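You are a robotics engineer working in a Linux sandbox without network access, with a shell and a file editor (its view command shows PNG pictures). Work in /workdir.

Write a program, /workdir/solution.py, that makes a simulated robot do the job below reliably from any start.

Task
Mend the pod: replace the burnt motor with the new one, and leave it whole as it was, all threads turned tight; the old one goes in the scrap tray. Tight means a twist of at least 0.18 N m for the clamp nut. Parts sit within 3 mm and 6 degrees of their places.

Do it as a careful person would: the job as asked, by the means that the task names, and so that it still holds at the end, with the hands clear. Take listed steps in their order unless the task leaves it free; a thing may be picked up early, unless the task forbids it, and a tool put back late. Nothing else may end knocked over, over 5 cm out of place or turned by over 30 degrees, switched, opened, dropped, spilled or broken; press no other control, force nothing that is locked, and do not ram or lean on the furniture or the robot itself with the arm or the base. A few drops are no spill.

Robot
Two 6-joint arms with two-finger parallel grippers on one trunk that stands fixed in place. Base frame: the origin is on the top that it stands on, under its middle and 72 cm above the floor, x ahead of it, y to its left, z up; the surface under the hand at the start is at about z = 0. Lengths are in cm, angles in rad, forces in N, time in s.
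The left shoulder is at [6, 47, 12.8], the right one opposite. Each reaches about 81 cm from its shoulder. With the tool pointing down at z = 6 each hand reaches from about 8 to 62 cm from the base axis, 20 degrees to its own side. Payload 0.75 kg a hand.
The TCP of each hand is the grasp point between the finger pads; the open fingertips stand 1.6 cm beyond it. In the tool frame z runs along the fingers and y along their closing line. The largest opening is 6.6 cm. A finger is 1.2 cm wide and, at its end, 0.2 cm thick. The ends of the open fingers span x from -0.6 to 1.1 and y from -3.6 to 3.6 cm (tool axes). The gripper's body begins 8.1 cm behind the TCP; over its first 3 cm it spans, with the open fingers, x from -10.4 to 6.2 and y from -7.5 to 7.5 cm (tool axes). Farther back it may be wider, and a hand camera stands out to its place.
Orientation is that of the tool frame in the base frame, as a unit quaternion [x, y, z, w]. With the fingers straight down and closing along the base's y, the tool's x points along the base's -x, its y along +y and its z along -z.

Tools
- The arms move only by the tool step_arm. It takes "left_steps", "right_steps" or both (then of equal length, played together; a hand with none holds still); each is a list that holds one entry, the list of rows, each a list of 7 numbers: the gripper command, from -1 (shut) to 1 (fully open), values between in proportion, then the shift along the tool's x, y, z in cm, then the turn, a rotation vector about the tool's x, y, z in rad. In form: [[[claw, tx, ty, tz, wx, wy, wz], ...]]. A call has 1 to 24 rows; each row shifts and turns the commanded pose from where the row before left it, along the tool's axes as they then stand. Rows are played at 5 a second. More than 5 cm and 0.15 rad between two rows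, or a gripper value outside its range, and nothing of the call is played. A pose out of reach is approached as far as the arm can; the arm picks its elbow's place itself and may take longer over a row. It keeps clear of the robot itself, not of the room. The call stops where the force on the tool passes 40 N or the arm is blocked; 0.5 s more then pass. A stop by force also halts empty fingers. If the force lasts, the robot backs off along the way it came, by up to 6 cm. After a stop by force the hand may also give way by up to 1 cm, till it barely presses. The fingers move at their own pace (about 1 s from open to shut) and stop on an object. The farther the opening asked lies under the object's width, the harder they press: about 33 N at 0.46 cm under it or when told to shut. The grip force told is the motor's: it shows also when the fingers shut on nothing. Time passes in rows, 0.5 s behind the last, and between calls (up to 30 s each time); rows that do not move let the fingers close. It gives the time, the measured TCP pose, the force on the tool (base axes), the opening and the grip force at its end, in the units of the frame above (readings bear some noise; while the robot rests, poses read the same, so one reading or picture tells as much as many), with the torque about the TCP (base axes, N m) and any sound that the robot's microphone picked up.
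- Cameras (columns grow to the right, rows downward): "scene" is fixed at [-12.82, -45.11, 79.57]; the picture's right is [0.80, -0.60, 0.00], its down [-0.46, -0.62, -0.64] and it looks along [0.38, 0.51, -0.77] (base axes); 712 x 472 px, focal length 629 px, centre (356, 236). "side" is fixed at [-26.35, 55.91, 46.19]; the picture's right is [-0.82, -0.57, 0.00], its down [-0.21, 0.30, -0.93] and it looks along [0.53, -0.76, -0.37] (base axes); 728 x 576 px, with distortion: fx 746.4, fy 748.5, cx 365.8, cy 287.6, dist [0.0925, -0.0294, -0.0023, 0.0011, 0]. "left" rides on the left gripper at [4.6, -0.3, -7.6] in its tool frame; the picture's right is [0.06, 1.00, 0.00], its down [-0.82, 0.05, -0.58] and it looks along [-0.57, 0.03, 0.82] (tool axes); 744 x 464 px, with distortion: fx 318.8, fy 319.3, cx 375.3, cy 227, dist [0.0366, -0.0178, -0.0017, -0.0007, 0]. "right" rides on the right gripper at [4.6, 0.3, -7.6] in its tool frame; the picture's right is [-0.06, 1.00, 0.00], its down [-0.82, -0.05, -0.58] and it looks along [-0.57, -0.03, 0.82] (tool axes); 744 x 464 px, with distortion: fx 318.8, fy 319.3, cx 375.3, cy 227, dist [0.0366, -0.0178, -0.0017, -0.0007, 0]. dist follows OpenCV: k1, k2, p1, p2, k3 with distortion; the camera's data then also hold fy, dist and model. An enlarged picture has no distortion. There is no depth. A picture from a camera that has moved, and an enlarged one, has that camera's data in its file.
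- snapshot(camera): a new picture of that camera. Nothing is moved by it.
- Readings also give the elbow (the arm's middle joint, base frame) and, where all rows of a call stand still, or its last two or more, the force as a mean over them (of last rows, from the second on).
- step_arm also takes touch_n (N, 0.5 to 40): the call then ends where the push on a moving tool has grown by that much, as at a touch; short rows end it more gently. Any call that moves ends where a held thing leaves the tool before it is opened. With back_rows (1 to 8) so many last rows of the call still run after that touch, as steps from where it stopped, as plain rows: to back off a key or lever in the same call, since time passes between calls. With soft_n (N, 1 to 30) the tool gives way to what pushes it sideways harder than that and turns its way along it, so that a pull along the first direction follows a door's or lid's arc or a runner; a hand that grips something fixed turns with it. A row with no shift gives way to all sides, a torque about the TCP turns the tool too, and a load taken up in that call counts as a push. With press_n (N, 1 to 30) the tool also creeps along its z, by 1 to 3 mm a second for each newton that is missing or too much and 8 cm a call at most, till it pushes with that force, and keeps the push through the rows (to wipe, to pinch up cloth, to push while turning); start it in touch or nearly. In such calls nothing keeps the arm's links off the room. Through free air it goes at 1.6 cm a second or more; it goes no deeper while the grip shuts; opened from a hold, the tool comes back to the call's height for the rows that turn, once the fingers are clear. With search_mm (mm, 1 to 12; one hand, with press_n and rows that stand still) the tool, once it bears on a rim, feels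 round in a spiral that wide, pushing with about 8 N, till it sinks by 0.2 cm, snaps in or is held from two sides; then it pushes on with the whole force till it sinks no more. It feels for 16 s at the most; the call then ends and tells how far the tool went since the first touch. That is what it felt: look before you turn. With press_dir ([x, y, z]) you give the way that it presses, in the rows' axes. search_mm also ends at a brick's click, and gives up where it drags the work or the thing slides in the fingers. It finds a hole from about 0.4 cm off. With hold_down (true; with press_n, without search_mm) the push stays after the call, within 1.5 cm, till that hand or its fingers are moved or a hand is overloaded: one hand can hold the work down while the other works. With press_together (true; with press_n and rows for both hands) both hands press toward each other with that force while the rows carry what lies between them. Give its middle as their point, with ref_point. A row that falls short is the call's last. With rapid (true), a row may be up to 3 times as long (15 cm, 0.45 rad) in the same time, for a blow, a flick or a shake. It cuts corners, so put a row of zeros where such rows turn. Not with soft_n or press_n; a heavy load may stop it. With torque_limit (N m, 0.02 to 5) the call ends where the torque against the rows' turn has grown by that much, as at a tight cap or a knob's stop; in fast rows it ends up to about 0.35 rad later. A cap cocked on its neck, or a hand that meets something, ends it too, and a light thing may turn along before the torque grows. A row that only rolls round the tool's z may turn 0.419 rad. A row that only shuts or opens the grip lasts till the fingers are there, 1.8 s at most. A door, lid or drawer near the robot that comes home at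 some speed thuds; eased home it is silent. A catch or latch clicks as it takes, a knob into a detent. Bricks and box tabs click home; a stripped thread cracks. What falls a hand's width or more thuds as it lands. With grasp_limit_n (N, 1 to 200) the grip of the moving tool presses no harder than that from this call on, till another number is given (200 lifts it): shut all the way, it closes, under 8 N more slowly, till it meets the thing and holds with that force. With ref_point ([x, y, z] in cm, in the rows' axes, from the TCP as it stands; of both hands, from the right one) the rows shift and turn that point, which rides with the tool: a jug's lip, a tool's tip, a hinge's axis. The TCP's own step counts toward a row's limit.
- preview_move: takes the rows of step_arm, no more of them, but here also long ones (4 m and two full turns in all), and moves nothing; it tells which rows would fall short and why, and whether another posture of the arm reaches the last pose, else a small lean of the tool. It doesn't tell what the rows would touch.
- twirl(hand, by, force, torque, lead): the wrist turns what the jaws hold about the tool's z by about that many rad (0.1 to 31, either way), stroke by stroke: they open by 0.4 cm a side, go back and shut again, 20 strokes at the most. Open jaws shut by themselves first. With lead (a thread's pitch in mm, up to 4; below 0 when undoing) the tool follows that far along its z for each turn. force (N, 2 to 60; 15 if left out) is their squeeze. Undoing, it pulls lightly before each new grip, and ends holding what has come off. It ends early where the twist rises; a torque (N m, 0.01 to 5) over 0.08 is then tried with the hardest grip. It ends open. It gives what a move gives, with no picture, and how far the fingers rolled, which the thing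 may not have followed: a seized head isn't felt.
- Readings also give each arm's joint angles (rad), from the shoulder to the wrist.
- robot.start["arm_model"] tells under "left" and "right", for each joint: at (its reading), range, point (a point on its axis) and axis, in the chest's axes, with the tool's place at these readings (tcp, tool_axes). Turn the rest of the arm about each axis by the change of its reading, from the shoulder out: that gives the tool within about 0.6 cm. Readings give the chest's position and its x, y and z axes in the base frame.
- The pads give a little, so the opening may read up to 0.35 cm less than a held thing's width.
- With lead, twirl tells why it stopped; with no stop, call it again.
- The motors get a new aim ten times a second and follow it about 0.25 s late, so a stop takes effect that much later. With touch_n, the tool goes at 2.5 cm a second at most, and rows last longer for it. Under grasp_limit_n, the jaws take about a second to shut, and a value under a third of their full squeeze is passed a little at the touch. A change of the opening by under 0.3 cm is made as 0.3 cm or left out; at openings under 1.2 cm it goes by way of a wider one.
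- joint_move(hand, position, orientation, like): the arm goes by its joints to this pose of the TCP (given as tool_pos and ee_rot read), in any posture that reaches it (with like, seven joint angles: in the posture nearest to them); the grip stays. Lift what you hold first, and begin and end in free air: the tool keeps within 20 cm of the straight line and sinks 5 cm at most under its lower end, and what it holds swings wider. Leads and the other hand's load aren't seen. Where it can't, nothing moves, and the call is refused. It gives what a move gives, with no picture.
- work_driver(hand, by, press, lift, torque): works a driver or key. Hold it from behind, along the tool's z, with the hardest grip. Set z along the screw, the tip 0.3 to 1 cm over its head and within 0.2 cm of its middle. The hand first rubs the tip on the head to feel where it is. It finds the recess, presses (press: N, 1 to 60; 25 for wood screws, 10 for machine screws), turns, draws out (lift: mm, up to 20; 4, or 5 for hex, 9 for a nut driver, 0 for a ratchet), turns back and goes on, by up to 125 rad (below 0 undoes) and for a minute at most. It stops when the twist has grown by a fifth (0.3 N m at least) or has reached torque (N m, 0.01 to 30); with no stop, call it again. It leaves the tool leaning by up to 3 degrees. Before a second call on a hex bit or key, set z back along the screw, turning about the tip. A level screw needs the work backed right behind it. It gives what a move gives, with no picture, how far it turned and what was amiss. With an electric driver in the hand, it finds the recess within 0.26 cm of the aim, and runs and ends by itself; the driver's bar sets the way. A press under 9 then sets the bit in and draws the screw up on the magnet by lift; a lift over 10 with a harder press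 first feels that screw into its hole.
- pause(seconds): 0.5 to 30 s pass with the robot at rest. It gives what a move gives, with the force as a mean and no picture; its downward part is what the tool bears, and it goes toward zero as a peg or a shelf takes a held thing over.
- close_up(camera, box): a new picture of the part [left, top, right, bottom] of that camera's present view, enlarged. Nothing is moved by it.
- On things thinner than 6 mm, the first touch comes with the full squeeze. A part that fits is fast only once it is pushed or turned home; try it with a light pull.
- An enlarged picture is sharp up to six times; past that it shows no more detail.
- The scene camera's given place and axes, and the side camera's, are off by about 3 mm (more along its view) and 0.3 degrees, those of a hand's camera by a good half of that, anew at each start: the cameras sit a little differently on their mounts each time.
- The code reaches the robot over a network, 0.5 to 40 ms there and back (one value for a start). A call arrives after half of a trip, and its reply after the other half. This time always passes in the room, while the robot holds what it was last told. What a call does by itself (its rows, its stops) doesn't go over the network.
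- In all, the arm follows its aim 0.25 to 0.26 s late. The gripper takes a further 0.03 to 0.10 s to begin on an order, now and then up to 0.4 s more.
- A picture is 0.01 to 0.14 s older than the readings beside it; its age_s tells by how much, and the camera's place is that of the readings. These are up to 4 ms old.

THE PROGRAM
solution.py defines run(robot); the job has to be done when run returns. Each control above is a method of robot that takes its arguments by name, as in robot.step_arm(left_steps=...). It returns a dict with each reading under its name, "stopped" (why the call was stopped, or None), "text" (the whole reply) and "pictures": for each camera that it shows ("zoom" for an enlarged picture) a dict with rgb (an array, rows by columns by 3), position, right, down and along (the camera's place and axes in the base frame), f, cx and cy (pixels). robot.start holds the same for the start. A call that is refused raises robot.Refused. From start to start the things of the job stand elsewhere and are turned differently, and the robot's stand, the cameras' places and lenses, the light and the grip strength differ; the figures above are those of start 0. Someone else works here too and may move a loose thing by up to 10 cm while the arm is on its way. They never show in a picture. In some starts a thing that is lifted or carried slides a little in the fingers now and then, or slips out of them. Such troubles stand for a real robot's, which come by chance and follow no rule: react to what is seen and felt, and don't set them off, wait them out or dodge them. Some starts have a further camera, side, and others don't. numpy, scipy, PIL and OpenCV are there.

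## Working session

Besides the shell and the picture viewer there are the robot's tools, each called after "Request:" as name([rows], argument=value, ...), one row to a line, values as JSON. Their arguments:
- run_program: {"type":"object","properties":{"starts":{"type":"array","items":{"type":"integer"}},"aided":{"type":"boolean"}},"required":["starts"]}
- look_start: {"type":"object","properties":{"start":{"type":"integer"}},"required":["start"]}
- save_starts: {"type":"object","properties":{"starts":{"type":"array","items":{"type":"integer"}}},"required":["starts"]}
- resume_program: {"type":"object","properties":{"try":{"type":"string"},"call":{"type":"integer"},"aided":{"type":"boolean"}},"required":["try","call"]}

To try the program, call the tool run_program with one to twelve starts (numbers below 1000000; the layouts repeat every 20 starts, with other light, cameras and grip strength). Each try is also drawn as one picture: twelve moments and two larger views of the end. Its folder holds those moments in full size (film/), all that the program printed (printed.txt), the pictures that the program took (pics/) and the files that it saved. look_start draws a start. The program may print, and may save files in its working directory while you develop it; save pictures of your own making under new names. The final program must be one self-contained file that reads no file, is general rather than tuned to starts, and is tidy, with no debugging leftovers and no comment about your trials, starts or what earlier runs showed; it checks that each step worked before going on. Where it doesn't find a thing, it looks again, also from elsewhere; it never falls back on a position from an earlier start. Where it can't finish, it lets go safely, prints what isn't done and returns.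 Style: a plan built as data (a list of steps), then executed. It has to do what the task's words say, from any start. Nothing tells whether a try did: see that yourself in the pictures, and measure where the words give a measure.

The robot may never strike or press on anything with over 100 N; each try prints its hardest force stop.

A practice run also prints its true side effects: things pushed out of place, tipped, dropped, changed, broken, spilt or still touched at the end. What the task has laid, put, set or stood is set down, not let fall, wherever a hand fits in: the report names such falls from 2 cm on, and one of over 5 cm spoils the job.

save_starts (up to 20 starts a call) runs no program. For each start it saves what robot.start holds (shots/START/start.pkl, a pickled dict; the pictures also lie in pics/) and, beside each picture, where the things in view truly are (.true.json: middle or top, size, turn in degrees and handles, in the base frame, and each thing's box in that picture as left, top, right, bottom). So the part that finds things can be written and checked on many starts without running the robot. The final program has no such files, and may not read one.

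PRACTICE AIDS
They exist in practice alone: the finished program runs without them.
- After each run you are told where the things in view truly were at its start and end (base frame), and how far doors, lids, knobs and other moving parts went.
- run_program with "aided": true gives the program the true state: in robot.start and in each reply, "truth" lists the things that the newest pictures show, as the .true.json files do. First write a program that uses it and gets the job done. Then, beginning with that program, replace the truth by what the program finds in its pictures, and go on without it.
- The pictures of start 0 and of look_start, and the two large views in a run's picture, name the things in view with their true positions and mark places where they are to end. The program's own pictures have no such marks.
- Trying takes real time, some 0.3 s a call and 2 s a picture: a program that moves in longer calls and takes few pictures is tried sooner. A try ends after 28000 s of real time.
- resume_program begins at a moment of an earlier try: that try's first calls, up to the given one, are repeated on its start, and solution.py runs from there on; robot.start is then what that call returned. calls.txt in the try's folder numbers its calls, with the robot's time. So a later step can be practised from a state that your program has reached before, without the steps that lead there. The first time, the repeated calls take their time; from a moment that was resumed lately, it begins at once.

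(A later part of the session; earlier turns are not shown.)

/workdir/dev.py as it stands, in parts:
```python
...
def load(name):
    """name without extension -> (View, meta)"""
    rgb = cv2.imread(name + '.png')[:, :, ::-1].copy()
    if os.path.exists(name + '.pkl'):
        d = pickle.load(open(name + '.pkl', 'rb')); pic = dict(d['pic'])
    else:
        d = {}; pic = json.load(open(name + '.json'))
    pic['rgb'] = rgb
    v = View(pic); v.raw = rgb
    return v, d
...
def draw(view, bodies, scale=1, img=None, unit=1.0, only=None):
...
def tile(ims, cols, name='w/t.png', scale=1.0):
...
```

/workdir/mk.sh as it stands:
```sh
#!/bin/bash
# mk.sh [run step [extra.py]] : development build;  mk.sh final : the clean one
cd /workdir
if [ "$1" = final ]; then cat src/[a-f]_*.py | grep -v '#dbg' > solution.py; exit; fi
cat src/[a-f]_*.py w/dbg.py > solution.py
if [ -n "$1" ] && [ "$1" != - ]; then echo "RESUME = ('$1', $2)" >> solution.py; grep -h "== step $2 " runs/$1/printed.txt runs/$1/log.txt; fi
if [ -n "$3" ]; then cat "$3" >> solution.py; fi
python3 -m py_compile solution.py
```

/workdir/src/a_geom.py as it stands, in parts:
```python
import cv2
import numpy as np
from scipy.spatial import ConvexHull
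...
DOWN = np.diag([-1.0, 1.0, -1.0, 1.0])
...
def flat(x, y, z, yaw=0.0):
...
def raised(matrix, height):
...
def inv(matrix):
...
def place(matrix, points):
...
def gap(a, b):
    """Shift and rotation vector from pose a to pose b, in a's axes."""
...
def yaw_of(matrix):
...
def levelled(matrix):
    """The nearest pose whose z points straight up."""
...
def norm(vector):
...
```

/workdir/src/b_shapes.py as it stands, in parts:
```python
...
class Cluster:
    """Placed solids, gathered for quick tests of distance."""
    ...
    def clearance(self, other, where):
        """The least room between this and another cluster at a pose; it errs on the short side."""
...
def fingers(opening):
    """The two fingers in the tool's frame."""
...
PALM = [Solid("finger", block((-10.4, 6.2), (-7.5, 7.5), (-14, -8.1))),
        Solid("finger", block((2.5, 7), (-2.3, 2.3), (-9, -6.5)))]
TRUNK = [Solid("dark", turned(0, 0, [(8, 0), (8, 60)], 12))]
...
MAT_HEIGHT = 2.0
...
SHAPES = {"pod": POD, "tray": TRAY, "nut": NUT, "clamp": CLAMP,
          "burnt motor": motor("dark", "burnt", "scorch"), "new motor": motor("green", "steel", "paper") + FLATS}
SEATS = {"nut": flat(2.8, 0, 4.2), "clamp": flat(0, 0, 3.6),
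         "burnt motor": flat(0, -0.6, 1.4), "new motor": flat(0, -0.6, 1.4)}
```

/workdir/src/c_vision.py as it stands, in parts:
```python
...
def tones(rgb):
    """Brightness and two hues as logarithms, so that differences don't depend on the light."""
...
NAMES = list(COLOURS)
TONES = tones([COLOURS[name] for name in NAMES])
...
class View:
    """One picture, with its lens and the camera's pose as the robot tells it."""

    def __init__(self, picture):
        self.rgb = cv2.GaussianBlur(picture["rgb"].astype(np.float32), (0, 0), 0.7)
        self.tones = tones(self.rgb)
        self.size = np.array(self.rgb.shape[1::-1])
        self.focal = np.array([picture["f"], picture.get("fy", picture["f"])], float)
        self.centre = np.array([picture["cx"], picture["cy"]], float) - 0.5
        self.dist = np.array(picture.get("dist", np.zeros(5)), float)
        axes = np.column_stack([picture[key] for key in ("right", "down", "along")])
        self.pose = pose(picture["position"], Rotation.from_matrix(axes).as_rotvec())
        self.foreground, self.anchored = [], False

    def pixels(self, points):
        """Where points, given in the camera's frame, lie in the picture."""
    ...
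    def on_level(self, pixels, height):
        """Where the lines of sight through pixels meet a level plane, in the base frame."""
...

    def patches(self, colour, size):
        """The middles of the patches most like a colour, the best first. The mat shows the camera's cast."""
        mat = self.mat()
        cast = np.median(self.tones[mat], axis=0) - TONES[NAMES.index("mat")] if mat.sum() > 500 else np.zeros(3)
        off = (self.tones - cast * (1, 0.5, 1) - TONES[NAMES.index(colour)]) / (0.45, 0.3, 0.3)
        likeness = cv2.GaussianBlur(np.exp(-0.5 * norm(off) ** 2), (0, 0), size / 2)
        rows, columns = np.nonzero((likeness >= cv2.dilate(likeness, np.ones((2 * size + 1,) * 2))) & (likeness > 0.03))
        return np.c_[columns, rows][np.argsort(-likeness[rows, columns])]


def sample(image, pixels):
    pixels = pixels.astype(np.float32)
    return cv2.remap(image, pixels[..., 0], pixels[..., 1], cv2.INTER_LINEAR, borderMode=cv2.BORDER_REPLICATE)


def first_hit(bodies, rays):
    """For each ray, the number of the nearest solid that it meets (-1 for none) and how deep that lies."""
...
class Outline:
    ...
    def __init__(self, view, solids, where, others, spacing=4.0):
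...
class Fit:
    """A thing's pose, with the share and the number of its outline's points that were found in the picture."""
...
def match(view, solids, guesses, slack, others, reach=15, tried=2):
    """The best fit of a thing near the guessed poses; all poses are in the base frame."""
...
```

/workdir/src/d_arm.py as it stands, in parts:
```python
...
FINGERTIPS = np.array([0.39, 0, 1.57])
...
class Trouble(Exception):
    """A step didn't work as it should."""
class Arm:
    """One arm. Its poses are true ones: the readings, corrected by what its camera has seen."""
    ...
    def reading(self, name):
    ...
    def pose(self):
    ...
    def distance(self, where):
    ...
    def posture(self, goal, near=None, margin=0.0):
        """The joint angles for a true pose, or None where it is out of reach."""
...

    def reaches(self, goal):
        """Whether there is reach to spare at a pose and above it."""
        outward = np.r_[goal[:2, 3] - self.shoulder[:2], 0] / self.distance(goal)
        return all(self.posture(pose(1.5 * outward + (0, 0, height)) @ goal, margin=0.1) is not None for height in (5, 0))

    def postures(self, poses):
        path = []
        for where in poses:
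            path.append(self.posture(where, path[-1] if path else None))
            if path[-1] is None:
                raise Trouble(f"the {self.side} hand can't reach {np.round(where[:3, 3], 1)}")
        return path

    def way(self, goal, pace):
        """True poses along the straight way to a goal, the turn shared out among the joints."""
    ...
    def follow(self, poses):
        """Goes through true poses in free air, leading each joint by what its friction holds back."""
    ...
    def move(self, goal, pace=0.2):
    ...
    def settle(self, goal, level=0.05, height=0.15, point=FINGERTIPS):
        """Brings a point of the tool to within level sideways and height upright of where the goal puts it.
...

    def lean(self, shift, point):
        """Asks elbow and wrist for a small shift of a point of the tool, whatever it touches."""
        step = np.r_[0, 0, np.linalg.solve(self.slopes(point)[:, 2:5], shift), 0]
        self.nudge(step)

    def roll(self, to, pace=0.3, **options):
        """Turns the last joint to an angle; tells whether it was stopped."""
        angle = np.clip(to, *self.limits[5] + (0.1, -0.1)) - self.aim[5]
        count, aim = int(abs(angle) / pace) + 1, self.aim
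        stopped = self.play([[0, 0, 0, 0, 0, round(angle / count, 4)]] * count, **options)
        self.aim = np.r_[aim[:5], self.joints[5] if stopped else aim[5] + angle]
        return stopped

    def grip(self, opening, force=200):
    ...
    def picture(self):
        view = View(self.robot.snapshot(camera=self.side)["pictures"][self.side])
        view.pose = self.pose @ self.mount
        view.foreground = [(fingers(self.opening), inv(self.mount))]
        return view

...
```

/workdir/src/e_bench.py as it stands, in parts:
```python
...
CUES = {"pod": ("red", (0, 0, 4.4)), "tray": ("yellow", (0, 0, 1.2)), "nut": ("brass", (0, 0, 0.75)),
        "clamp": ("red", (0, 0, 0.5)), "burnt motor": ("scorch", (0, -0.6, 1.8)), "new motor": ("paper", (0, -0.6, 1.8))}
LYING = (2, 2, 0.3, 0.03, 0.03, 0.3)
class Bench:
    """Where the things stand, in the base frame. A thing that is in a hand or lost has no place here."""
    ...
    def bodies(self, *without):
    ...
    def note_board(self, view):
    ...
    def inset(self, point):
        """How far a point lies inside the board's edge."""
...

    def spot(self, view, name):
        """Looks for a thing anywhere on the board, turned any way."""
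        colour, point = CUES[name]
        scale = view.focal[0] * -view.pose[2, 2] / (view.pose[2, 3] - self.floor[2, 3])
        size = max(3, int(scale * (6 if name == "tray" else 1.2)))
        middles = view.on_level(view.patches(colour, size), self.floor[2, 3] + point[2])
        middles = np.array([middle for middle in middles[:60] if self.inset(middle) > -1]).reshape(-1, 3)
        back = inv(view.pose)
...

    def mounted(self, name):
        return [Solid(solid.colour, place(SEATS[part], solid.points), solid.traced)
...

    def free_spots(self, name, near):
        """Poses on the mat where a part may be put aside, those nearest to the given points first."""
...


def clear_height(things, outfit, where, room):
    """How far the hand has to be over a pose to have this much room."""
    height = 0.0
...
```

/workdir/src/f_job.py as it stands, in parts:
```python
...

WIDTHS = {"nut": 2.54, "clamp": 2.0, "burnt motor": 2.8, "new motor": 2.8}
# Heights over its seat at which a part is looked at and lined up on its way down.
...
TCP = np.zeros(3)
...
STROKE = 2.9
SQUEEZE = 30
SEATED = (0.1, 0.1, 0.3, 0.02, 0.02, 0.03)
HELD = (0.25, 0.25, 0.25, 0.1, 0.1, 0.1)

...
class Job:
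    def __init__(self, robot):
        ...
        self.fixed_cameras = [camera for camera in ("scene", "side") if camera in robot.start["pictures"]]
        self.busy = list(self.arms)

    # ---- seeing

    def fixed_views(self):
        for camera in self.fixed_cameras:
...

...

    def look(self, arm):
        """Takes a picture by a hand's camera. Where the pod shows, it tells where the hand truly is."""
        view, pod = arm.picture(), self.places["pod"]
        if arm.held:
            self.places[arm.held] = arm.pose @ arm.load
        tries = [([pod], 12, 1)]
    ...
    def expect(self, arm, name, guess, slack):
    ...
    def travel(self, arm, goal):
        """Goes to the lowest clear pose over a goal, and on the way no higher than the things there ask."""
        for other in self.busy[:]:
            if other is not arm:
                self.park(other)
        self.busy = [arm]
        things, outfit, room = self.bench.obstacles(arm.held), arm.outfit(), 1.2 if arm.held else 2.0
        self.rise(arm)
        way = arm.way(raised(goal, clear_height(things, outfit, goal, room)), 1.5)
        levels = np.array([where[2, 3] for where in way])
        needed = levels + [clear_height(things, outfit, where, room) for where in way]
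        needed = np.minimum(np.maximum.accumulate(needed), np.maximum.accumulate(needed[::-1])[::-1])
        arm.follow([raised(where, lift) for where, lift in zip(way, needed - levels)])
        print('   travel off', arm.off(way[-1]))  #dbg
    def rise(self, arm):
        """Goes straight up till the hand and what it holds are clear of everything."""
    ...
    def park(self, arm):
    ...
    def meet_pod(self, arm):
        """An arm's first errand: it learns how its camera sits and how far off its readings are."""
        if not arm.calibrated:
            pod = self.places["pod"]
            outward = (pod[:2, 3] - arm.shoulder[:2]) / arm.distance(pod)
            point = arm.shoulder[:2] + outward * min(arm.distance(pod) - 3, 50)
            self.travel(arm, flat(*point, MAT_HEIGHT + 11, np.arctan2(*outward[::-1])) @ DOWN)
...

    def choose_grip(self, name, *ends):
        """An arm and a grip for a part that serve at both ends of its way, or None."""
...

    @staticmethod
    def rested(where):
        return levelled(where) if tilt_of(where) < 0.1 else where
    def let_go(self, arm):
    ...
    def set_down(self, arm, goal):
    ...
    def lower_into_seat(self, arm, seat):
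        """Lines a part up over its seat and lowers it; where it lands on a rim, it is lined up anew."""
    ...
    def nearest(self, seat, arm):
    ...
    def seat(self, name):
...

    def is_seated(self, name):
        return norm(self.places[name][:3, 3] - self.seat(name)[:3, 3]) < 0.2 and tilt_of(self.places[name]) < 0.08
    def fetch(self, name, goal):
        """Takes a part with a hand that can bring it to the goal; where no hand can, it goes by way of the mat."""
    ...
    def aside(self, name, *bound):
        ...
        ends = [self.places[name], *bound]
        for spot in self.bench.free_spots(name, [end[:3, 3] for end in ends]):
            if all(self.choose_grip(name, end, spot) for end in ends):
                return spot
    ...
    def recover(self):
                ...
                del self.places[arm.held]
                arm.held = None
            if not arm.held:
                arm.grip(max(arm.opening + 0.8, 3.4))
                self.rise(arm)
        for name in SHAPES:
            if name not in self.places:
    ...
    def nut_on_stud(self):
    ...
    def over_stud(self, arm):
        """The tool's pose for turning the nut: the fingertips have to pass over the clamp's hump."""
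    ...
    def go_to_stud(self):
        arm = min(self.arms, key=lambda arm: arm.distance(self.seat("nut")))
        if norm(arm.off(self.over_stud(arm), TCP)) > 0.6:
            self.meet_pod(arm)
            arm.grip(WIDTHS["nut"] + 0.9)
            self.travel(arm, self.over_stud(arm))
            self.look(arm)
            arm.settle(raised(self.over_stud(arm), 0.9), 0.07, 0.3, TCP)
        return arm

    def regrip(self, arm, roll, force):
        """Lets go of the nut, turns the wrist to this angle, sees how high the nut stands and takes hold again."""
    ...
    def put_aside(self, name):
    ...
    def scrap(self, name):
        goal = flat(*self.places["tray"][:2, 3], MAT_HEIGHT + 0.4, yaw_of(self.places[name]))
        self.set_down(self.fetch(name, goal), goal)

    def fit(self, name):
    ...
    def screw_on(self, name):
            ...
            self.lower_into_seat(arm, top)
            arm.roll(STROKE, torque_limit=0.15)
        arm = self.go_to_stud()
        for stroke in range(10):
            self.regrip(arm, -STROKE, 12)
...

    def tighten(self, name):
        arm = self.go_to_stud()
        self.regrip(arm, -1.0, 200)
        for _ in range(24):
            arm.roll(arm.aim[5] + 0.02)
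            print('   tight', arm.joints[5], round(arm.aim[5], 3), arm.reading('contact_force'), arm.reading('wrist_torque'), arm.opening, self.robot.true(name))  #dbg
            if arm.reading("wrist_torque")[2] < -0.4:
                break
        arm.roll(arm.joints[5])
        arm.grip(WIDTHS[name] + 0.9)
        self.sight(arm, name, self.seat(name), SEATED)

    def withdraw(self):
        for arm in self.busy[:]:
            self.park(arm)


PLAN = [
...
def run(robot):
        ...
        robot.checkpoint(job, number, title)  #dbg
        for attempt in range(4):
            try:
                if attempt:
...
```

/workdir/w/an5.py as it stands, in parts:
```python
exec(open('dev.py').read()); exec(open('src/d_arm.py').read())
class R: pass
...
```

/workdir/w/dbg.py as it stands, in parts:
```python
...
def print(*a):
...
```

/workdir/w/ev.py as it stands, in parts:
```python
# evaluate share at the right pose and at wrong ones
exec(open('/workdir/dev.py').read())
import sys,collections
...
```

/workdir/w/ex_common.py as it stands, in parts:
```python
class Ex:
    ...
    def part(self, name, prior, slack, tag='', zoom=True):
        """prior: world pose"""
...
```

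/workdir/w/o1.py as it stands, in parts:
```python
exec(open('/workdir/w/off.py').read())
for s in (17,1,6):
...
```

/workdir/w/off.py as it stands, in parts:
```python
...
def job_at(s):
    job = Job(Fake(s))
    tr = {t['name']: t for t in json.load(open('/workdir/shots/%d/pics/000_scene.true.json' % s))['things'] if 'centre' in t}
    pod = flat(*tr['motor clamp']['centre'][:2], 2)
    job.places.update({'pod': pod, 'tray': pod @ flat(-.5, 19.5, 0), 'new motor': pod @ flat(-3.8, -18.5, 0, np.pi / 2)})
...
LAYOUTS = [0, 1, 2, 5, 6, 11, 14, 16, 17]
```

```bash
cd /workdir && cp -r src w/src_023 && python3 - <<'E'
import re
def sub(path, old, new):
    s=open(path).read(); assert s.count(old)==1,(path,old,s.count(old)); open(path,'w').write(s.replace(old,new))
V='src/c_vision.py'
s=open(V).read()
a=s.index('    def patches(self'); b=s.index('def sample(')
s=s[:a]+'''    def scale(self, point):
        """Pixels to a centimetre at a point of the base frame."""
        return self.focal[0] / max(place(inv(self.pose), point)[2], 1.0)

    def likeness(self, colour, size):
        """How much like a colour the picture is, in patches of this size. The mat shows the camera's cast."""
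        mat = self.mat()
        cast = np.median(self.tones[mat], axis=0) - TONES[NAMES.index("mat")] if mat.sum() > 500 else np.zeros(3)
        off = (self.tones - cast * (1, 0.5, 1) - TONES[NAMES.index(colour)]) / (0.45, 0.3, 0.3)
        return cv2.GaussianBlur(np.exp(-0.5 * norm(off) ** 2), (0, 0), size / 2)

    def islands(self, size):
        """How much each pixel looks like the middle of a thing of this size that has the mat all round it."""
        mat = self.mat().astype(np.float32)
        return cv2.GaussianBlur(mat, (0, 0), 2.5 * size) - cv2.GaussianBlur(mat, (0, 0), 0.7 * size)


def peaks(image, size):
    """The pixels where an image is highest within this distance, the highest first."""
    rows, columns = np.nonzero((image >= cv2.dilate(image, np.ones((2 * size + 1,) * 2))) & (image > 0.03))
    return np.c_[columns, rows][np.argsort(-image[rows, columns])]


'''+s[b:]
open(V,'w').write(s)

B='src/e_bench.py'
s=open(B).read()
a=s.index('    def spot(self'); b=s.index('    def mounted(')
s=s[:a]+'''    def candidates(self, view, name):
        """Points where a thing may lie: patches of its colour and islands on the mat, mainly those clear of known things."""
        colour, point = CUES[name]
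        size = max(3, int(view.scale(view.on_level(view.size / 2, MAT_HEIGHT)) * (6 if name == "tray" else 1.2)))
        back, found = inv(view.pose), []
        known = [(solids, back @ where) for solids, where in self.bodies(name)] + view.foreground
        for image in (view.likeness(colour, size), view.islands(size))[:1 if name in ("pod", "tray") else 2]:
            middles = view.on_level(peaks(image, size), MAT_HEIGHT + point[2])
            middles = middles[[self.inset(middle) > -1 for middle in middles]]
            behind, _ = first_hit(known, place(back, middles))
            for middle in (*middles[behind <= 0][:2], *middles[behind > 0][:1]):
                if all(norm(middle - other) > 1.5 for other in found):
                    found.append(middle)
        return found

    def spot(self, view, name, middle):
        """Looks for a thing that lies about a point, turned any way."""
        yaws = np.radians(np.arange(0, {"nut": 1, "clamp": 180, "tray": 180}.get(name, 360), 10))
        guesses = [flat(*middle, yaw) @ pose(np.negative(CUES[name][1])) for yaw in yaws]
        reach = 3 * int(0.6 * view.scale(middle) + 1)
        return match(view, SHAPES[name] + self.mounted(name), guesses, LYING, self.bodies(name), reach, 3)

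'''+s[b:]
a=s.index('    def free_spots('); b=s.index('def clear_height(')
s=s[:a]+'''    def free_spots(self, name):
        """Poses on the mat where a part may be put aside, each with a cost for how tight it is there."""
        things, shape = Cluster(self.bodies(name)[1:] + [(TRUNK, np.eye(4))]), Cluster([(SHAPES[name], np.eye(4))])
        for step in np.ndindex(27, 33):
            spot = flat(*self.places["pod"][:2, 3] + 1.5 * (np.array(step) - (10, 16)), MAT_HEIGHT,
                        yaw_of(levelled(self.places[name])))
            if norm(spot[:2, 3]) > 21 and (inset := self.inset(spot[:2, 3])) > 2.5:
                if (room := things.clearance(shape, spot)) > 1.8 and min(map(self.inset, place(spot, shape.points))) > 1.2:
                    yield 3 * max(0, 3.5 - room) + max(0, 6 - inset), spot


'''+s[b:]
open(B,'w').write(s)

A='src/d_arm.py'
sub(A,'''    def reaches(self, goal):
        """Whether there is reach to spare at a pose and above it."""
        outward = np.r_[goal[:2, 3] - self.shoulder[:2], 0] / self.distance(goal)
        return all(self.posture(pose(1.5 * outward + (0, 0, height)) @ goal, margin=0.1) is not None for height in (5, 0))
''','''    def reaches(self, goal):
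        """Whether there is reach to spare at a pose and above it."""
        return all(self.posture(pose(1.5 * self.outward(goal) + (0, 0, height)) @ goal, margin=0.1) is not None
                   for height in (5, 0))

    def leaned(self, where):
        """The pose, with the tool leaning outward as far as it takes to get there."""
        for angle in np.arange(0, 0.5, 0.05):
            trial = self.shifted(where, np.r_[0, 0, 0, angle * np.cross(self.outward(where), (0, 0, 1))])
            if self.posture(trial, margin=0.03) is not None:
                return trial
        return where
''')
sub(A,'''    @staticmethod
    def shifted(''','''    def outward(self, where):
        return np.r_[where[:2, 3] - self.shoulder[:2], 0] / self.distance(where)

    @staticmethod
    def shifted(''')
s=open(A).read()
a=s.index('    def lean(self'); b=s.index('    def roll(')
s=s[:a]+s[b:]
open(A,'w').write(s)

J='src/f_job.py'
s=open(J).read()
a=s.index('    def fixed_views('); b=s.index('    def look(')
s=s[:a]+'''    def outlooks(self):
        """Views of the board: first as things stand, then with the arms out of the way, then from over each part of it."""
        for arm in self.busy:
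            if arm.calibrated:
                self.travel(arm, arm.leaned(raised(arm.pose, max(0, MAT_HEIGHT + 11 - arm.pose[2, 3]))))
                yield self.look(arm)
        for _ in range(2):
            for camera in self.fixed_cameras:
                view = View(self.robot.snapshot(camera=camera)["pictures"][camera], camera)
                self.bench.note_board(view)
                yield view
            self.withdraw()
        for arm in self.arms:
            for x, y, yaw in SWEEP:
                side = np.sign(arm.shoulder[1])
                self.travel(arm, flat(x, side * y, MAT_HEIGHT + 14, -side * yaw) @ DOWN)
                view = self.look(arm)
                self.bench.note_board(view)
                yield view

    def enlarged(self, view, point):
        """A close-up about a point, where the view is too coarse there for a small part."""
        zoom = min(22 / view.scale(point), 5.5)
        if zoom < 1.5:
            return view
        corner = np.clip(view.pixels(place(inv(view.pose), point)) - view.size / zoom / 2, 0, view.size * (1 - 1 / zoom))
        box = [int(value) for value in (*corner, *corner + view.size / zoom)]
        closer = View(self.robot.close_up(camera=view.camera, box=box)["pictures"]["zoom"], view.camera)
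        closer.pose, closer.foreground = view.pose, view.foreground
        return closer

    def locate(self, name):
        """Finds a thing that has no known place. Each search for it leaves out one more of the first views."""
        for view in islice(self.outlooks(), self.searches[name], None):
            fits = [self.bench.spot(view if name in ("pod", "tray") else self.enlarged(view, middle), name, middle)
                    for middle in self.bench.candidates(view, name)]
            print('   spot', name, view.camera, 'p%s' % self.robot.pic, ['%.2f/%d' % (fit.share, fit.count) for fit in fits])  #dbg
            fits = [fit for fit in fits if fit.share > 0.6 and fit.count > 30]
            if fits:
                where = max(fits, key=lambda fit: fit.share).where
                self.places[name] = flat(*where[:2, 3], MAT_HEIGHT, yaw_of(where))
                self.searches[name] += 1
                print('   LOCATE', name, (inv(self.places['pod']) @ where)[:3, 3], np.degrees(yaw_of(where)), self.robot.true(name))  #dbg
                return
        raise Trouble(f"the {name} wasn't found")

'''+s[b:]
open(J,'w').write(s)
sub(V,'''    def __init__(self, picture):
        self.rgb =''','''    def __init__(self, picture, camera):
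        self.camera = camera
        self.rgb =''')
sub(A,'["pictures"][self.side])','["pictures"][self.side], self.side)')
sub('dev.py','v = View(pic)',"v = View(pic, d.get('cam'))")
sub('src/a_geom.py','import cv2\n','from collections import Counter\nfrom itertools import islice\n\nimport cv2\n')
sub(J,'''        self.busy = list(self.arms)
''','''        self.busy = list(self.arms)
        self.searches = Counter()
''')
sub(J,'''HELD = (''','''# Where each hand looks from when it searches the board: x, y to its own side, and how far it is turned inward.
SWEEP = [(24, 24, 0.0), (22, 8, 0.3), (30, 12, 1.6), (36, 16, 2.4), (36, 24, -1.2)]
HELD = (''')
sub(J,'''        view, pod = arm.picture(), self.places["pod"]
        if arm.held:
''','''        view, pod = arm.picture(), self.places.get("pod")
        if pod is None:
            return view
        if arm.held:
''')
sub(J,'''        for other in self.busy[:]:
            if other is not arm:
                self.park(other)
        self.busy = [arm]
        things, outfit, room''','''        for other in self.busy[:]:
            if other is not arm:
                self.park(other)
        self.busy = [arm]
        self.cross(arm, goal, 1.5)

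    def cross(self, arm, goal, pace):
        things, outfit, room''')
sub(J,"clear_height(things, outfit, goal, room)), 1.5)","clear_height(things, outfit, goal, room)), pace)")
sub(J,"arm.follow([raised(where, lift) for","arm.follow([arm.leaned(raised(where, lift)) for")
sub(J,'''        self.rise(arm)
        arm.move(raised(arm.pose, max(0, 14 - arm.pose[2, 3])), 3.0)
        arm.move(flat(26, np.sign(arm.shoulder[1]) * 30, 24) @ DOWN, 3.0)
''','''        self.cross(arm, flat(26, np.sign(arm.shoulder[1]) * 30, 24) @ DOWN, 2.0)
''')
sub(J,'''            pod = self.places["pod"]
            outward = (pod[:2, 3] - arm.shoulder[:2]) / arm.distance(pod)
''','''            pod = self.places["pod"]
            outward = arm.outward(pod)[:2]
''')
sub(J,'''        for spot in self.bench.free_spots(name, [end[:3, 3] for end in ends]):
            if all(''','''        arms = [self.nearer_arm(end) for end in ends]
        spots = [(tightness + np.mean([norm(spot[:2, 3] - end[:2, 3]) for end in ends])
                  + 2 * max(42, *(arm.distance(spot) for arm in arms)), spot)
                 for tightness, spot in self.bench.free_spots(name)]
        for _, spot in sorted(spots, key=lambda option: option[0]):
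            if all(''')
sub(J,'''    def choose_grip(''','''    def nearer_arm(self, where):
        return min(self.arms, key=lambda arm: arm.distance(where))

    def choose_grip(''')
sub(J,'''                arm.held = None
            if not arm.held:
''','''                arm.held = None
            if arm.held == "nut" and self.nut_on_stud():
                self.let_go(arm)
            if not arm.held:
''')
sub(J,'''        arm = min(self.arms, key=lambda arm: arm.distance(self.seat("nut")))
        if norm(arm.off(self.over_stud(arm), TCP)) > 0.6:
            self.meet_pod(arm)
            arm.grip(WIDTHS["nut"] + 0.9)
            self.travel(arm, self.over_stud(arm))
            self.look(arm)
            arm.settle(raised(self.over_stud(arm), 0.9), 0.07, 0.3, TCP)
        return arm
''','''        """The arm that is at the stud; where none is, the nearer one goes there."""
        for arm in self.busy:
            if norm(arm.off(self.over_stud(arm), TCP) * (1, 1, 0.5)) < 0.6:
                return arm
        arm = self.nearer_arm(self.seat("nut"))
        self.meet_pod(arm)
        arm.grip(WIDTHS["nut"] + 0.9)
        self.travel(arm, self.over_stud(arm))
        self.look(arm)
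        arm.settle(raised(self.over_stud(arm), 0.9), 0.07, 0.3, TCP)
        return arm
''')
sub(J,'''            arm.roll(STROKE, torque_limit=0.15)
        arm = self.go_to_stud()''','''            arm.roll(STROKE, torque_limit=0.15)
            self.let_go(arm)
        arm = self.go_to_stud()''')
s=open(J).read()
a=s.index('    def tighten('); b=s.index('    def withdraw(')
s=s[:a]+'''    def tighten(self, name):
        """Turns the nut on in small steps till the twist, less the wrist's own friction, has stayed well over the mark."""
        arm, tight = self.go_to_stud(), 0
        self.regrip(arm, -1.0, 200)
        friction = self.friction
        while tight < 3 and arm.joints[5] < 0.8:
            arm.roll(arm.aim[5] + 0.02)
            twist = arm.reading("wrist_torque")[2] - friction
            tight += (twist > TWIST) + 2 * (twist > TWIST + 0.1)
            print('   tight', arm.joints[5], round(arm.aim[5], 3), arm.reading('contact_force'), arm.reading('wrist_torque'), arm.opening, self.robot.true(name))  #dbg
        arm.roll(arm.joints[5])
        arm.grip(WIDTHS[name] + 0.9)
        self.expect(arm, name, self.seat(name), SEATED)
        if tight < 3 or not self.is_seated(name):
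            raise Trouble("the nut isn't tight")

'''+s[b:]
s=s.replace('''        self.regrip(arm, -1.0, 200)
        friction = self.friction
''','''        arm.grip(WIDTHS[name] + 0.9)
        arm.roll(-1.2)
        arm.roll(-1.1)
        friction = np.clip(arm.reading("wrist_torque")[2], 0, 0.1)
        print('   friction', arm.reading("wrist_torque"))  #dbg
        self.regrip(arm, -1.0, 200)
''').replace('SQUEEZE = 30\n','SQUEEZE = 30\nTWIST = 0.26\n').replace("for attempt in range(4):\n            try","for attempt in range(6):\n            try")
open(J,'w').write(s)
E
cat > w/c2.py <<'E'
exec(open('/workdir/dev.py').read())
import sys,time
ims=[]
for s in map(int,sys.argv[2:]):
    cam=sys.argv[1]
    if not os.path.exists('shots/%d/pics/000_%s.png'%(s,cam)): continue
    v,_=load('shots/%d/pics/000_%s'%(s,cam)); b=Bench(); b.note_board(v)
    tr={t['name']:t for t in json.load(open('shots/%d/pics/000_scene.true.json'%s))['things'] if 'centre' in t}
    pod=np.array(tr['motor clamp']['centre'])*[1,1,0]+[0,0,2]
    true={'pod':pod,'tray':pod+[-.5,19.5,0],'new motor':pod+[-3.8,-18.5,0]}
    line='%2d board x %.0f..%.0f y %.0f..%.0f'%(s,*(b.board[:,0].min()-pod[0],b.board[:,0].max()-pod[0],b.board[:,1].min()-pod[1],b.board[:,1].max()-pod[1]))
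    for n in true:
        t=time.time(); ms=b.candidates(v,n); fs=[b.spot(v,n,m) for m in ms] or [Fit(np.eye(4))]; f=max(fs,key=lambda f:f.share*(f.count>15))
        line+=' | %s %s %.2f/%d d %s yaw %.0f t%.1f'%(n[:4],[round(norm((m-true[n])[:2])) for m in ms],f.share,f.count,np.round(f.where[:3,3]-true[n],1),np.degrees(yaw_of(f.where)),time.time()-t)
        if f.share>0.4: b.places[n]=f.where
        if n=='pod' and n in b.places:
            for p in ('nut','clamp','burnt motor'): b.places[p]=f.where@SEATS[p]
    print(line.replace('  ',' '),flush=True)
    ims.append(draw(v,[(g,inv(v.pose)@w) for g,w in b.bodies()],1))
tile(ims,3,scale=0.8)
E
python3 w/c2.py scene $(seq 0 19) | cut -c1-260
```

```text
 0 board x -12..20 y -31..30 | pod [0] 0.82/210 d [-0.3 -0.2 -0. ] yaw 0 t1.1 | tray [1] 1.00/73 d [-0.3 -0.2 -0.1] yaw 0 t0.5 | new [0, 20, 13, 15, 28] 0.88/52 d [-0.2 -0.2 0. ] yaw 89 t1.6
 1 board x -12..20 y -30..31 | pod [1] 0.92/249 d [-0.  0.6 -0. ] yaw -0 t0.8 | tray [1] 0.89/88 d [-0.  0.7 -0. ] yaw -180 t0.4 | new [1, 44, 15, 14, 33] 0.84/27 d [-0.2 0.6 0. ] yaw 90 t1.5
 2 board x -12..20 y -29..31 | pod [1] 0.84/124 d [ 0.2 0.6 -0. ] yaw -0 t0.8 | tray [1] 0.88/91 d [ 0.2 0.5 -0. ] yaw 179 t0.4 | new [1, 11, 15, 35, 24] 0.96/27 d [0.1 0.6 0. ] yaw 91 t1.4
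 3 board x -12..20 y -29..30 | pod [1] 0.84/216 d [ 0.1 0. -0.1] yaw -0 t1.1 | tray [1] 0.95/105 d [ 0.1 -0.2 -0.1] yaw -1 t0.5 | new [36, 1, 13, 42, 28] 0.73/44 d [0.1 0.1 0. ] yaw 91 t1.7
 4 board x -13..19 y -29..32 | pod [2] 0.86/270 d [-0.7 0.9 0.4] yaw -0 t1.0 | tray [2] 0.97/114 d [-0.4 1.2 -0. ] yaw 179 t0.5 | new [1, 13, 14, 9, 29] 0.76/44 d [-0.6 1.  0. ] yaw 90 t1.7
 5 board x -12..20 y -31..30 | pod [1] 0.86/217 d [ 0.5 -0.6 0. ] yaw -0 t1.0 | tray [3] 1.00/81 d [ 0.6 -0.7 0. ] yaw 178 t0.5 | new [1, 49, 12, 16, 30] 0.89/58 d [ 0.5 -0.6 0. ] yaw 90 t1.6
 6 board x -12..20 y -31..30 | pod [1] 0.89/169 d [ 0.2 -0.4 0.2] yaw -0 t0.8 | tray [1] 1.00/47 d [ 0.6 -0.1 -0. ] yaw -0 t0.4 | new [34, 1, 12, 23, 33] 0.94/31 d [ 0.2 -0.4 0. ] yaw 89 t1.7
 7 board x -12..20 y -30..31 | pod [2] 0.86/236 d [-0.3 0.1 0.2] yaw -0 t1.1 | tray [2] 0.99/72 d [-0.1 0.5 -0. ] yaw 0 t0.5 | new [0, 23, 13, 23, 30] 0.88/56 d [-0.2 0.1 0. ] yaw 89 t1.6
 8 board x -11..21 y -30..32 | pod [1] 0.87/236 d [0.6 0.8 0.5] yaw 1 t1.0 | tray [4] 0.97/68 d [ 0.9 1.7 -0.1] yaw 3 t0.4 | new [1, 29, 14, 21, 31] 0.80/49 d [0.9 0.8 0. ] yaw 90 t1.7
 9 board x -11..21 y -31..30 | pod [1, 24] 0.85/215 d [ 0.8 -0.1 0. ] yaw 0 t1.7 | tray [2] 0.77/132 d [ 0.7 -0.1 0.1] yaw -180 t0.5 | new [34, 1, 22, 35, 24] 0.95/41 d [ 1. -0.2 0. ] yaw 92 t1.3
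10 board x -12..20 y -30..31 | pod [1] 0.86/240 d [0.2 0.5 0.1] yaw 0 t1.0 | tray [2] 0.99/72 d [ 0.4 0.9 -0. ] yaw 0 t0.5 | new [1, 24, 13, 21, 29] 0.95/58 d [0.3 0.5 0. ] yaw 89 t1.6
11 board x -11..21 y -30..31 | pod [1] 0.87/194 d [0.8 0.3 0. ] yaw -0 t0.8 | tray [2] 0.81/66 d [ 0.9 0.6 -0. ] yaw 180 t0.4 | new [2, 2, 15, 33, 34] 0.54/25 d [ 0.1 0.4 -0. ] yaw 92 t1.5
12 board x -12..20 y -30..31 | pod [1] 0.86/245 d [ 0.3 0.5 -0.1] yaw -0 t1.0 | tray [1] 0.81/81 d [ 0.4 0.7 -0. ] yaw -0 t0.5 | new [1, 39, 13, 8, 29] 0.65/39 d [0.3 0.4 0. ] yaw 90 t1.7
13 board x -11..21 y -31..30 | pod [1] 0.93/262 d [ 0.5 -0.4 0.3] yaw -0 t0.9 | tray [2] 0.91/160 d [ 0.5 -0.2 0.4] yaw -0 t0.5 | new [1, 14, 13, 48, 44] 0.87/33 d [ 0.6 -0.7 0. ] yaw 88 t1.6
14 board x -12..20 y -31..30 | pod [1] 0.86/264 d [ 0.1 -0.6 -0. ] yaw -0 t0.9 | tray [1] 0.80/81 d [ 0.2 -0.5 -0. ] yaw -0 t0.4 | new [23, 34, 14, 1, 15, 33] 0.57/37 d [ 0. -0.6 0. ] yaw 90 t1.9
15 board x -12..20 y -30..31 | pod [1] 0.91/257 d [-0.2 0.4 0. ] yaw -0 t0.8 | tray [3] 0.99/129 d [ 0.  0.7 -0.1] yaw -0 t0.4 | new [0, 24, 15, 17, 27] 0.79/34 d [-0.3 0.4 0. ] yaw 90 t1.4
16 board x -13..19 y -31..30 | pod [2] 0.84/187 d [-1. -0.3 -0. ] yaw -0 t0.8 | tray [5] 0.72/73 d [-0.7 -0.5 -0.1] yaw -0 t0.4 | new [1, 30, 13, 24, 23] 0.91/30 d [-1.1 -0.3 0. ] yaw 91 t1.3
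17 board x -12..20 y -30..30 | pod [1] 0.77/210 d [0.1 0. 0.1] yaw 0 t1.0 | tray [4] 0.79/58 d [ 0.9 1.4 -0.1] yaw 90 t0.4 | new [1, 8, 16, 32, 11] 0.73/58 d [0. 0.1 0. ] yaw 91 t1.8
18 board x -12..20 y -29..31 | pod [0] 0.88/237 d [ 0.2 0.5 -0.2] yaw 0 t1.0 | tray [3] 0.56/100 d [ 0.1 0.4 -0.1] yaw -180 t0.5 | new [1, 40, 23, 23, 33] 0.90/44 d [0.2 0.7 0. ] yaw 91 t1.4
19 board x -12..20 y -31..30 | pod [1] 0.86/121 d [ 0.1 -0.6 -0. ] yaw -0 t0.7 | tray [2] 0.82/81 d [-0.1 -0.7 -0.1] yaw -1 t0.4 | new [30, 1, 13, 31, 23] 1.00/27 d [-0. -0.7 0. ] yaw 91 t1.3
```

```bash
cd /workdir && python3 - <<'E'
def sub(path, old, new):
    s=open(path).read(); assert s.count(old)==1,(path,old,s.count(old)); open(path,'w').write(s.replace(old,new))
sub('src/e_bench.py','reach = 3 * int(0.6 * view.scale(middle) + 1)','reach = 3 * int((1.7 if name == "tray" else 0.6) * view.scale(middle) + 1)')
sub('src/f_job.py','''        goal = flat(*self.places["tray"][:2, 3], MAT_HEIGHT + 0.4, yaw_of(self.places[name]))
        self.set_down(self.fetch(name, goal), goal)
''','''        arm = self.fetch(name, self.in_tray(name))
        self.travel(arm, self.in_tray(name) @ inv(arm.load))
        self.sight(arm, "tray", self.places["tray"], LYING)
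        self.set_down(arm, self.in_tray(name))
''')
sub('src/f_job.py','''    def is_seated(''','''    def in_tray(self, name):
        return flat(*self.places["tray"][:2, 3], MAT_HEIGHT + 0.4, yaw_of(levelled(self.places[name])))

    def is_seated(''')
E
python3 w/c2.py scene 4 5 8 16 17 18 | cut -c1-160
cat > w/o2.py <<'E'
# kinematic dry run of the plan with random displacements
exec(open('/workdir/w/off.py').read())
import sys, builtins
VERB = len(sys.argv) > 3
def print(*a):
    if VERB and str(a[0]).startswith('  take'): builtins.print(*a)
def follow(self, poses):
    path = self.postures(poses); self.joints = self.aim = path[-1]; self.read = poses[-1]; self.trace += [p[2, 3] for p in poses] if self.held else []
Arm.trace = []
Arm.follow = follow
Arm.settle = lambda self, goal, *a, **k: self.move(goal)
def glide(self, goal, point=FINGERTIPS, push=8):
    self.postures([goal])
    if self.held and goal[2, 3] < self.pose[2, 3]: goal = raised(goal, 0.8 if push == 9 else 1.5)
    self.move(goal); return True
Arm.glide = glide
def grip(self, opening, force=200): self.opening = opening or WIDTHS[Job.now] - 0.1
Arm.grip = grip
def roll(self, to, **k):
    to = np.clip(to, -2.95, 2.95); self.read = self.read @ pose(turn=(0, 0, to - self.joints[5])); self.joints = np.r_[self.joints[:5], to]; self.aim = self.joints; return False
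Arm.roll = roll
Arm.calibrate = lambda self: setattr(self, 'calibrated', True)
def look(self, arm):
    if arm.held: self.places[arm.held] = arm.pose @ arm.load
Job.look = look
def sight(self, arm, name, guess, slack):
    self.look(arm); self.places[name] = arm.pose @ arm.load if guess is None else guess; return True
Job.sight = sight
_take = Job.take
def take(self, arm, name, grip):
    Job.now = name; self.story.append('%s:%s@(%.0f,%.0f)' % (arm.side[0], name[:3], *(self.places[name][:2, 3] - self.places['pod'][:2, 3]))); _take(self, arm, name, grip)
Job.take = take
def disturb(job, name, rng):
    shape = Cluster([(SHAPES[name], np.eye(4))]); things = Cluster(job.bench.bodies(name)[1:])
    for _ in range(100):
        a, r = rng.uniform(0, 6.28), rng.uniform(5, 10)
        w = pose((r * np.cos(a), r * np.sin(a), 0)) @ job.places[name] @ flat(0, 0, 0, rng.normal() * 0.15)
        if min(map(job.bench.inset, place(w, shape.points))) > 0 and things.clearance(shape, w) > 1.0:
            job.places[name] = w; return
def dry(s, seed):
    job = job_at(s); job.story = []; rng = np.random.default_rng(seed); Arm.trace.clear()
    try:
        arm = job.go_to_stud(); Job.now = 'nut'; arm.move(job.over_stud(arm)); arm.roll(-2.9); arm.grip(0)
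        arm.held, arm.load = 'nut', inv(arm.pose) @ job.places['nut']; job.rise(arm); arm.roll(0); job.look(arm)
        job.put_aside('nut'); job.put_aside('clamp'); job.scrap('burnt motor')
        for name in ('new motor', 'clamp', 'nut'):
            if seed: disturb(job, name, rng)
            if name != 'nut': job.fit(name)
        top = raised(job.seat('nut'), .55); arm = job.fetch('nut', flat(*top[:3, 3], yaw_of(job.places['nut'])))
        job.travel(arm, job.nearest(top, arm) @ inv(arm.load)); arm.roll(-2.9); job.lower_into_seat(arm, top); job.let_go(arm); job.withdraw()
        res = 'ok'
    except Trouble as t: res = 'FAIL %s %s' % (t, {k: (v[:2, 3] - job.places['pod'][:2, 3]).round(1).tolist() for k, v in job.places.items()})
    builtins.print(s, seed, job.places['pod'][:2, 3], ' '.join(job.story), 'top %.1f' % max(Arm.trace), res, flush=True)
for seed in range(int(sys.argv[1]), int(sys.argv[2])):
    for s in LAYOUTS: dry(s, seed)
E
time python3 w/o2.py 0 1
```

```text
 4 board x -13..19 y -29..32 | pod [2] 0.86/270 d [-0.7 0.9 0.4] yaw -0 t1.0 | tray [2] 0.97/114 d [-0.4 1.2 -0. ] yaw 179 t0.5 | new [1, 13, 14, 9, 29] 0.76/44
 5 board x -12..20 y -31..30 | pod [1] 0.86/217 d [ 0.5 -0.6 0. ] yaw -0 t0.9 | tray [3] 1.00/81 d [ 0.6 -0.7 0. ] yaw 178 t0.4 | new [1, 49, 12, 16, 30] 0.89/5
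 8 board x -11..21 y -30..32 | pod [1] 0.87/236 d [0.6 0.8 0.5] yaw 1 t0.9 | tray [4] 0.97/68 d [ 0.9 1.7 -0.1] yaw 3 t0.4 | new [1, 29, 14, 21, 31] 0.80/49 d [
16 board x -13..19 y -31..30 | pod [2] 0.84/187 d [-1. -0.3 -0. ] yaw -0 t0.7 | tray [5] 0.73/74 d [-0.7 -0.5 -0.1] yaw -0 t0.4 | new [1, 30, 13, 24, 23] 0.91/3
17 board x -12..20 y -30..30 | pod [1] 0.77/210 d [0.1 0. 0.1] yaw 0 t0.9 | tray [4] 1.00/68 d [-0.1 0.4 -0.1] yaw -180 t0.4 | new [1, 8, 16, 9, 11] 0.73/58 d [
18 board x -12..20 y -29..31 | pod [0] 0.88/237 d [ 0.2 0.5 -0.2] yaw 0 t0.9 | tray [3] 0.56/100 d [ 0.1 0.4 -0.1] yaw -180 t0.6 | new [1, 40, 23, 23, 33] 0.90/
0 0 [23.7 -6. ] r:cla@(0,0) r:bur@(0,-1) r:new@(-4,-18) r:cla@(0,-12) r:nut@(9,-9) top 11.0 ok
1 0 [33.7 -6. ] r:cla@(0,0) r:bur@(0,-1) r:new@(-4,-18) r:cla@(-6,-12) r:nut@(3,-13) top 11.0 ok
2 0 [23.7 -1. ] r:cla@(0,0) l:bur@(0,-1) r:new@(-4,-18) r:cla@(-3,-12) r:nut@(6,-12) top 11.0 ok
5 0 [28.7  4. ] l:cla@(0,0) l:bur@(0,-1) r:new@(-4,-18) l:cla@(12,19) l:nut@(-7,9) top 12.4 ok
6 0 [28.7  9. ] l:cla@(0,0) l:bur@(0,-1) r:new@(-4,-18) l:cla@(12,18) l:nut@(11,12) top 12.7 ok
11 0 [28.7 -1. ] r:cla@(0,0) l:bur@(0,-1) r:new@(-4,-18) r:cla@(-6,-12) r:nut@(3,-13) top 11.0 ok
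14 0 [23.7  4. ] l:cla@(0,0) l:bur@(0,-1) r:new@(-4,-18) l:cla@(12,18) l:nut@(11,12) top 12.7 ok
16 0 [28.7 -6. ] r:cla@(0,0) r:bur@(0,-1) r:new@(-4,-18) r:cla@(-3,-12) r:nut@(6,-12) top 11.0 ok
17 0 [33.7 -1. ]  top 11.0 FAIL there is no room for the nut {'pod': [0.0, 0.0], 'tray': [-0.5, 19.5], 'new motor': [-3.8, -18.5], 'nut': [2.8, 0.0], 'clamp': [0.0, 0.0], 'burnt motor': [0.0, -0.6]}
real	0m54.200s
user	1m2.425s
sys	0m1.598s
```

```bash
cd /workdir && cat > w/x3.py <<'E'
def run(robot):
    arm = Arm(robot, 'right')
    first = True
    for ang in (-35, 0):
        for yaw in range(0, 360, 45):
            line = ''
            for r in (24, 22, 20, 18, 16, 14, 12):
                goal = flat(r * np.cos(np.radians(ang)), r * np.sin(np.radians(ang)), 4.5, np.radians(yaw)) @ DOWN
                via = flat(30, -20, 10, np.radians(yaw)) @ DOWN
                rows = [[1.0, *map(float, gap(arm.read, via))], [1.0, *map(float, gap(via, goal))]]
                try: t = robot.preview_move(right_steps=[rows])['text']
                except robot.Refused as e: t = 'REF ' + str(e)
                hand = Cluster([(fingers(6.6) + PALM, np.eye(4))])
                print(' ', ang, yaw, r, 'model %.1f' % Cluster([(TRUNK, np.eye(4))]).clearance(hand, goal), t.replace('\n', ' | ')[:330])
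E
./mk.sh - 0 w/x3.py
```

```text
(no output)
```

Request:
run_program(starts=[0], aided=true)

```text
start 0: the program ran to its end; ended at 3 s after 112 calls; force stops 0; side effects: none; picture: runs/024_start0/film.png
truly, at the start (base frame, cm): new motor middle [19.9, -24.5, 3.1], turned 0.0 degrees; motor clamp middle [23.7, -6.0, 6.3], turned -90.0 degrees; clamp nut middle [26.5, -6.0, 6.9], turned -90.0 degrees; burnt motor middle [23.7, -6.6, 4.5], turned -90.0 degrees; scrap tray top [23.2, 13.5, 2.4], turned -90.0 degrees; scrap tray middle [23.2, 13.5, 3.2], turned -90.0 degrees; drive pod base middle [25.7, -5.9, 5.4], turned -90.0 degrees; teal work board middle [27.7, -6.0, 1.5], turned -90.0 degrees; pod leaflet middle [54.4, -6.0, 13.3], turned -90.0 degrees
truly, at the end (base frame, cm): new motor middle [19.9, -24.5, 3.1], turned 0.0 degrees; motor clamp middle [23.7, -6.0, 6.3], turned -90.0 degrees; clamp nut middle [26.5, -6.0, 6.9], turned -90.0 degrees; burnt motor middle [23.7, -6.6, 4.5], turned -90.0 degrees; scrap tray top [23.2, 13.5, 2.4], turned -90.0 degrees; scrap tray middle [23.2, 13.5, 3.2], turned -90.0 degrees; drive pod base middle [25.7, -5.9, 5.4], turned -90.0 degrees; teal work board middle [27.7, -6.0, 1.5], turned -90.0 degrees; pod leaflet middle [54.4, -6.0, 13.3], turned -90.0 degrees
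```

```bash
cd /workdir && cut -c1-150 runs/024_start0/log.txt | awk 'NR<=14'; cut -c1-60 runs/024_start0/log.txt | awk '{k=$1" "$2; s[k]=s[k]" "$3":"$5($0~/(short|REF|can)/?"X":"")} END{for(k in s) print k, s[k]}' | sort -n -k1 -k2; cut -d' ' -f8- runs/024_start0/log.txt | sed 's/[0-9.-]\+/N/g' | sort | uniq -c
```

```text
  -35 0 24 model 6.9 every row is in reach
  -35 0 22 model 5.0 every row is in reach
  -35 0 20 model 3.1 every row is in reach
  -35 0 18 model 1.3 every row is in reach
  -35 0 16 model -0.6 right hand would fall short: row 2 (row 2: the arm would meet the robot's body; short by 2.0 cm and 0.0 rad; no clear posture re
  -35 0 14 model -2.5 right hand would fall short: row 2 (row 2: the arm would meet the robot's body; short by 4.1 cm and 0.0 rad; no clear posture re
  -35 0 12 model -4.4 right hand would fall short: row 2 (row 2: the arm would meet the robot's body; short by 6.0 cm and 0.0 rad; no clear posture re
  -35 45 24 model 8.4 every row is in reach
  -35 45 22 model 6.4 every row is in reach
  -35 45 20 model 4.5 every row is in reach
  -35 45 18 model 2.5 every row is in reach
  -35 45 16 model 0.5 right hand would fall short: row 2 (row 2: the arm would meet the robot's body; short by 1.8 cm and 0.0 rad; no clear posture re
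  -35 45 14 model -1.4 right hand would fall short: row 2 (row 2: the arm would meet the robot's body; short by 3.8 cm and 0.0 rad; no clear posture r
  -35 45 12 model -3.4 right hand would fall short: row 2 (row 2: the arm would meet the robot's body; short by 6.0 cm and 0.0 rad; no clear posture r
-35 0  24:6.9 22:5.0 20:3.1 18:1.3 16:-0.6X 14:-2.5X 12:-4.4X
-35 45  24:8.4 22:6.4 20:4.5 18:2.5 16:0.5X 14:-1.4X 12:-3.4X
-35 90  24:4.9 22:3.0 20:1.1 18:-0.7 16:-2.4X 14:-4.0X 12:-5.7X
-35 135  24:5.5 22:3.5 20:1.6 18:-0.4 16:-2.4X 14:-4.3X 12:-6.3X
-35 180  24:3.3 22:1.3 20:-0.7 18:-2.7 16:-4.6X 14:-6.6X 12:-8.4X
-35 225  24:8.4X 22:6.4X 20:4.5X 18:2.5X 16:0.5X 14:-1.4X 12:-3.4X
-35 270  24:6.2 22:4.3 20:2.3 18:0.3 16:-1.5X 14:-3.4X 12:-5.3X
-35 315  24:8.9 22:6.9 20:5.0 18:3.0 16:1.0X 14:-0.9X 12:-2.9X
0 0  24:9.0 22:7.0 20:5.0 18:3.0 16:1.0X 14:-1.0X 12:-3.0X
0 45  24:6.3 22:4.4 20:2.5 18:0.5 16:-1.4X 14:-3.3X 12:-5.3X
0 90  24:8.5 22:6.5 20:4.5 18:2.5 16:0.5X 14:-1.5X 12:-3.5X
0 135  24:3.8 22:1.8 20:-0.1 18:-2.0 16:-3.9X 14:-5.3X 12:-6.7X
0 180  24:5.6 22:3.6 20:1.6 18:-0.4 16:-2.4X 14:-4.4X 12:-6.4X
0 225  24:3.8X 22:1.8X 20:-0.1X 18:-2.0X 16:-3.9X 14:-5.3X 12:-6.7X
0 270  24:8.5 22:6.5 20:4.5 18:2.5 16:0.5X 14:-1.5X 12:-3.5X
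0 315  24:6.3 22:4.4 20:2.5 18:0.5 16:-1.4X 14:-3.3X 12:-5.3X
     56 every row is in reach
     42 right hand would fall short: row N (row N: the arm would meet the robot's body; short by N cm and N rad; no clear posture reaches the last pose from here; it does with the tool turned by [N, N, N] rad about the base axes)
      8 right hand would fall short: row N, N (row N: joint N at its end (N is at the shoulder); short by N cm and N rad; another posture of the arm reaches the last pose)
      6 right hand would fall short: row N, N (row N: joint N at its end (N is at the shoulder); short by N cm and N rad; no clear posture reaches the last pose from here; it does with the tool turned by [N, N, N] rad about the base axes)
```

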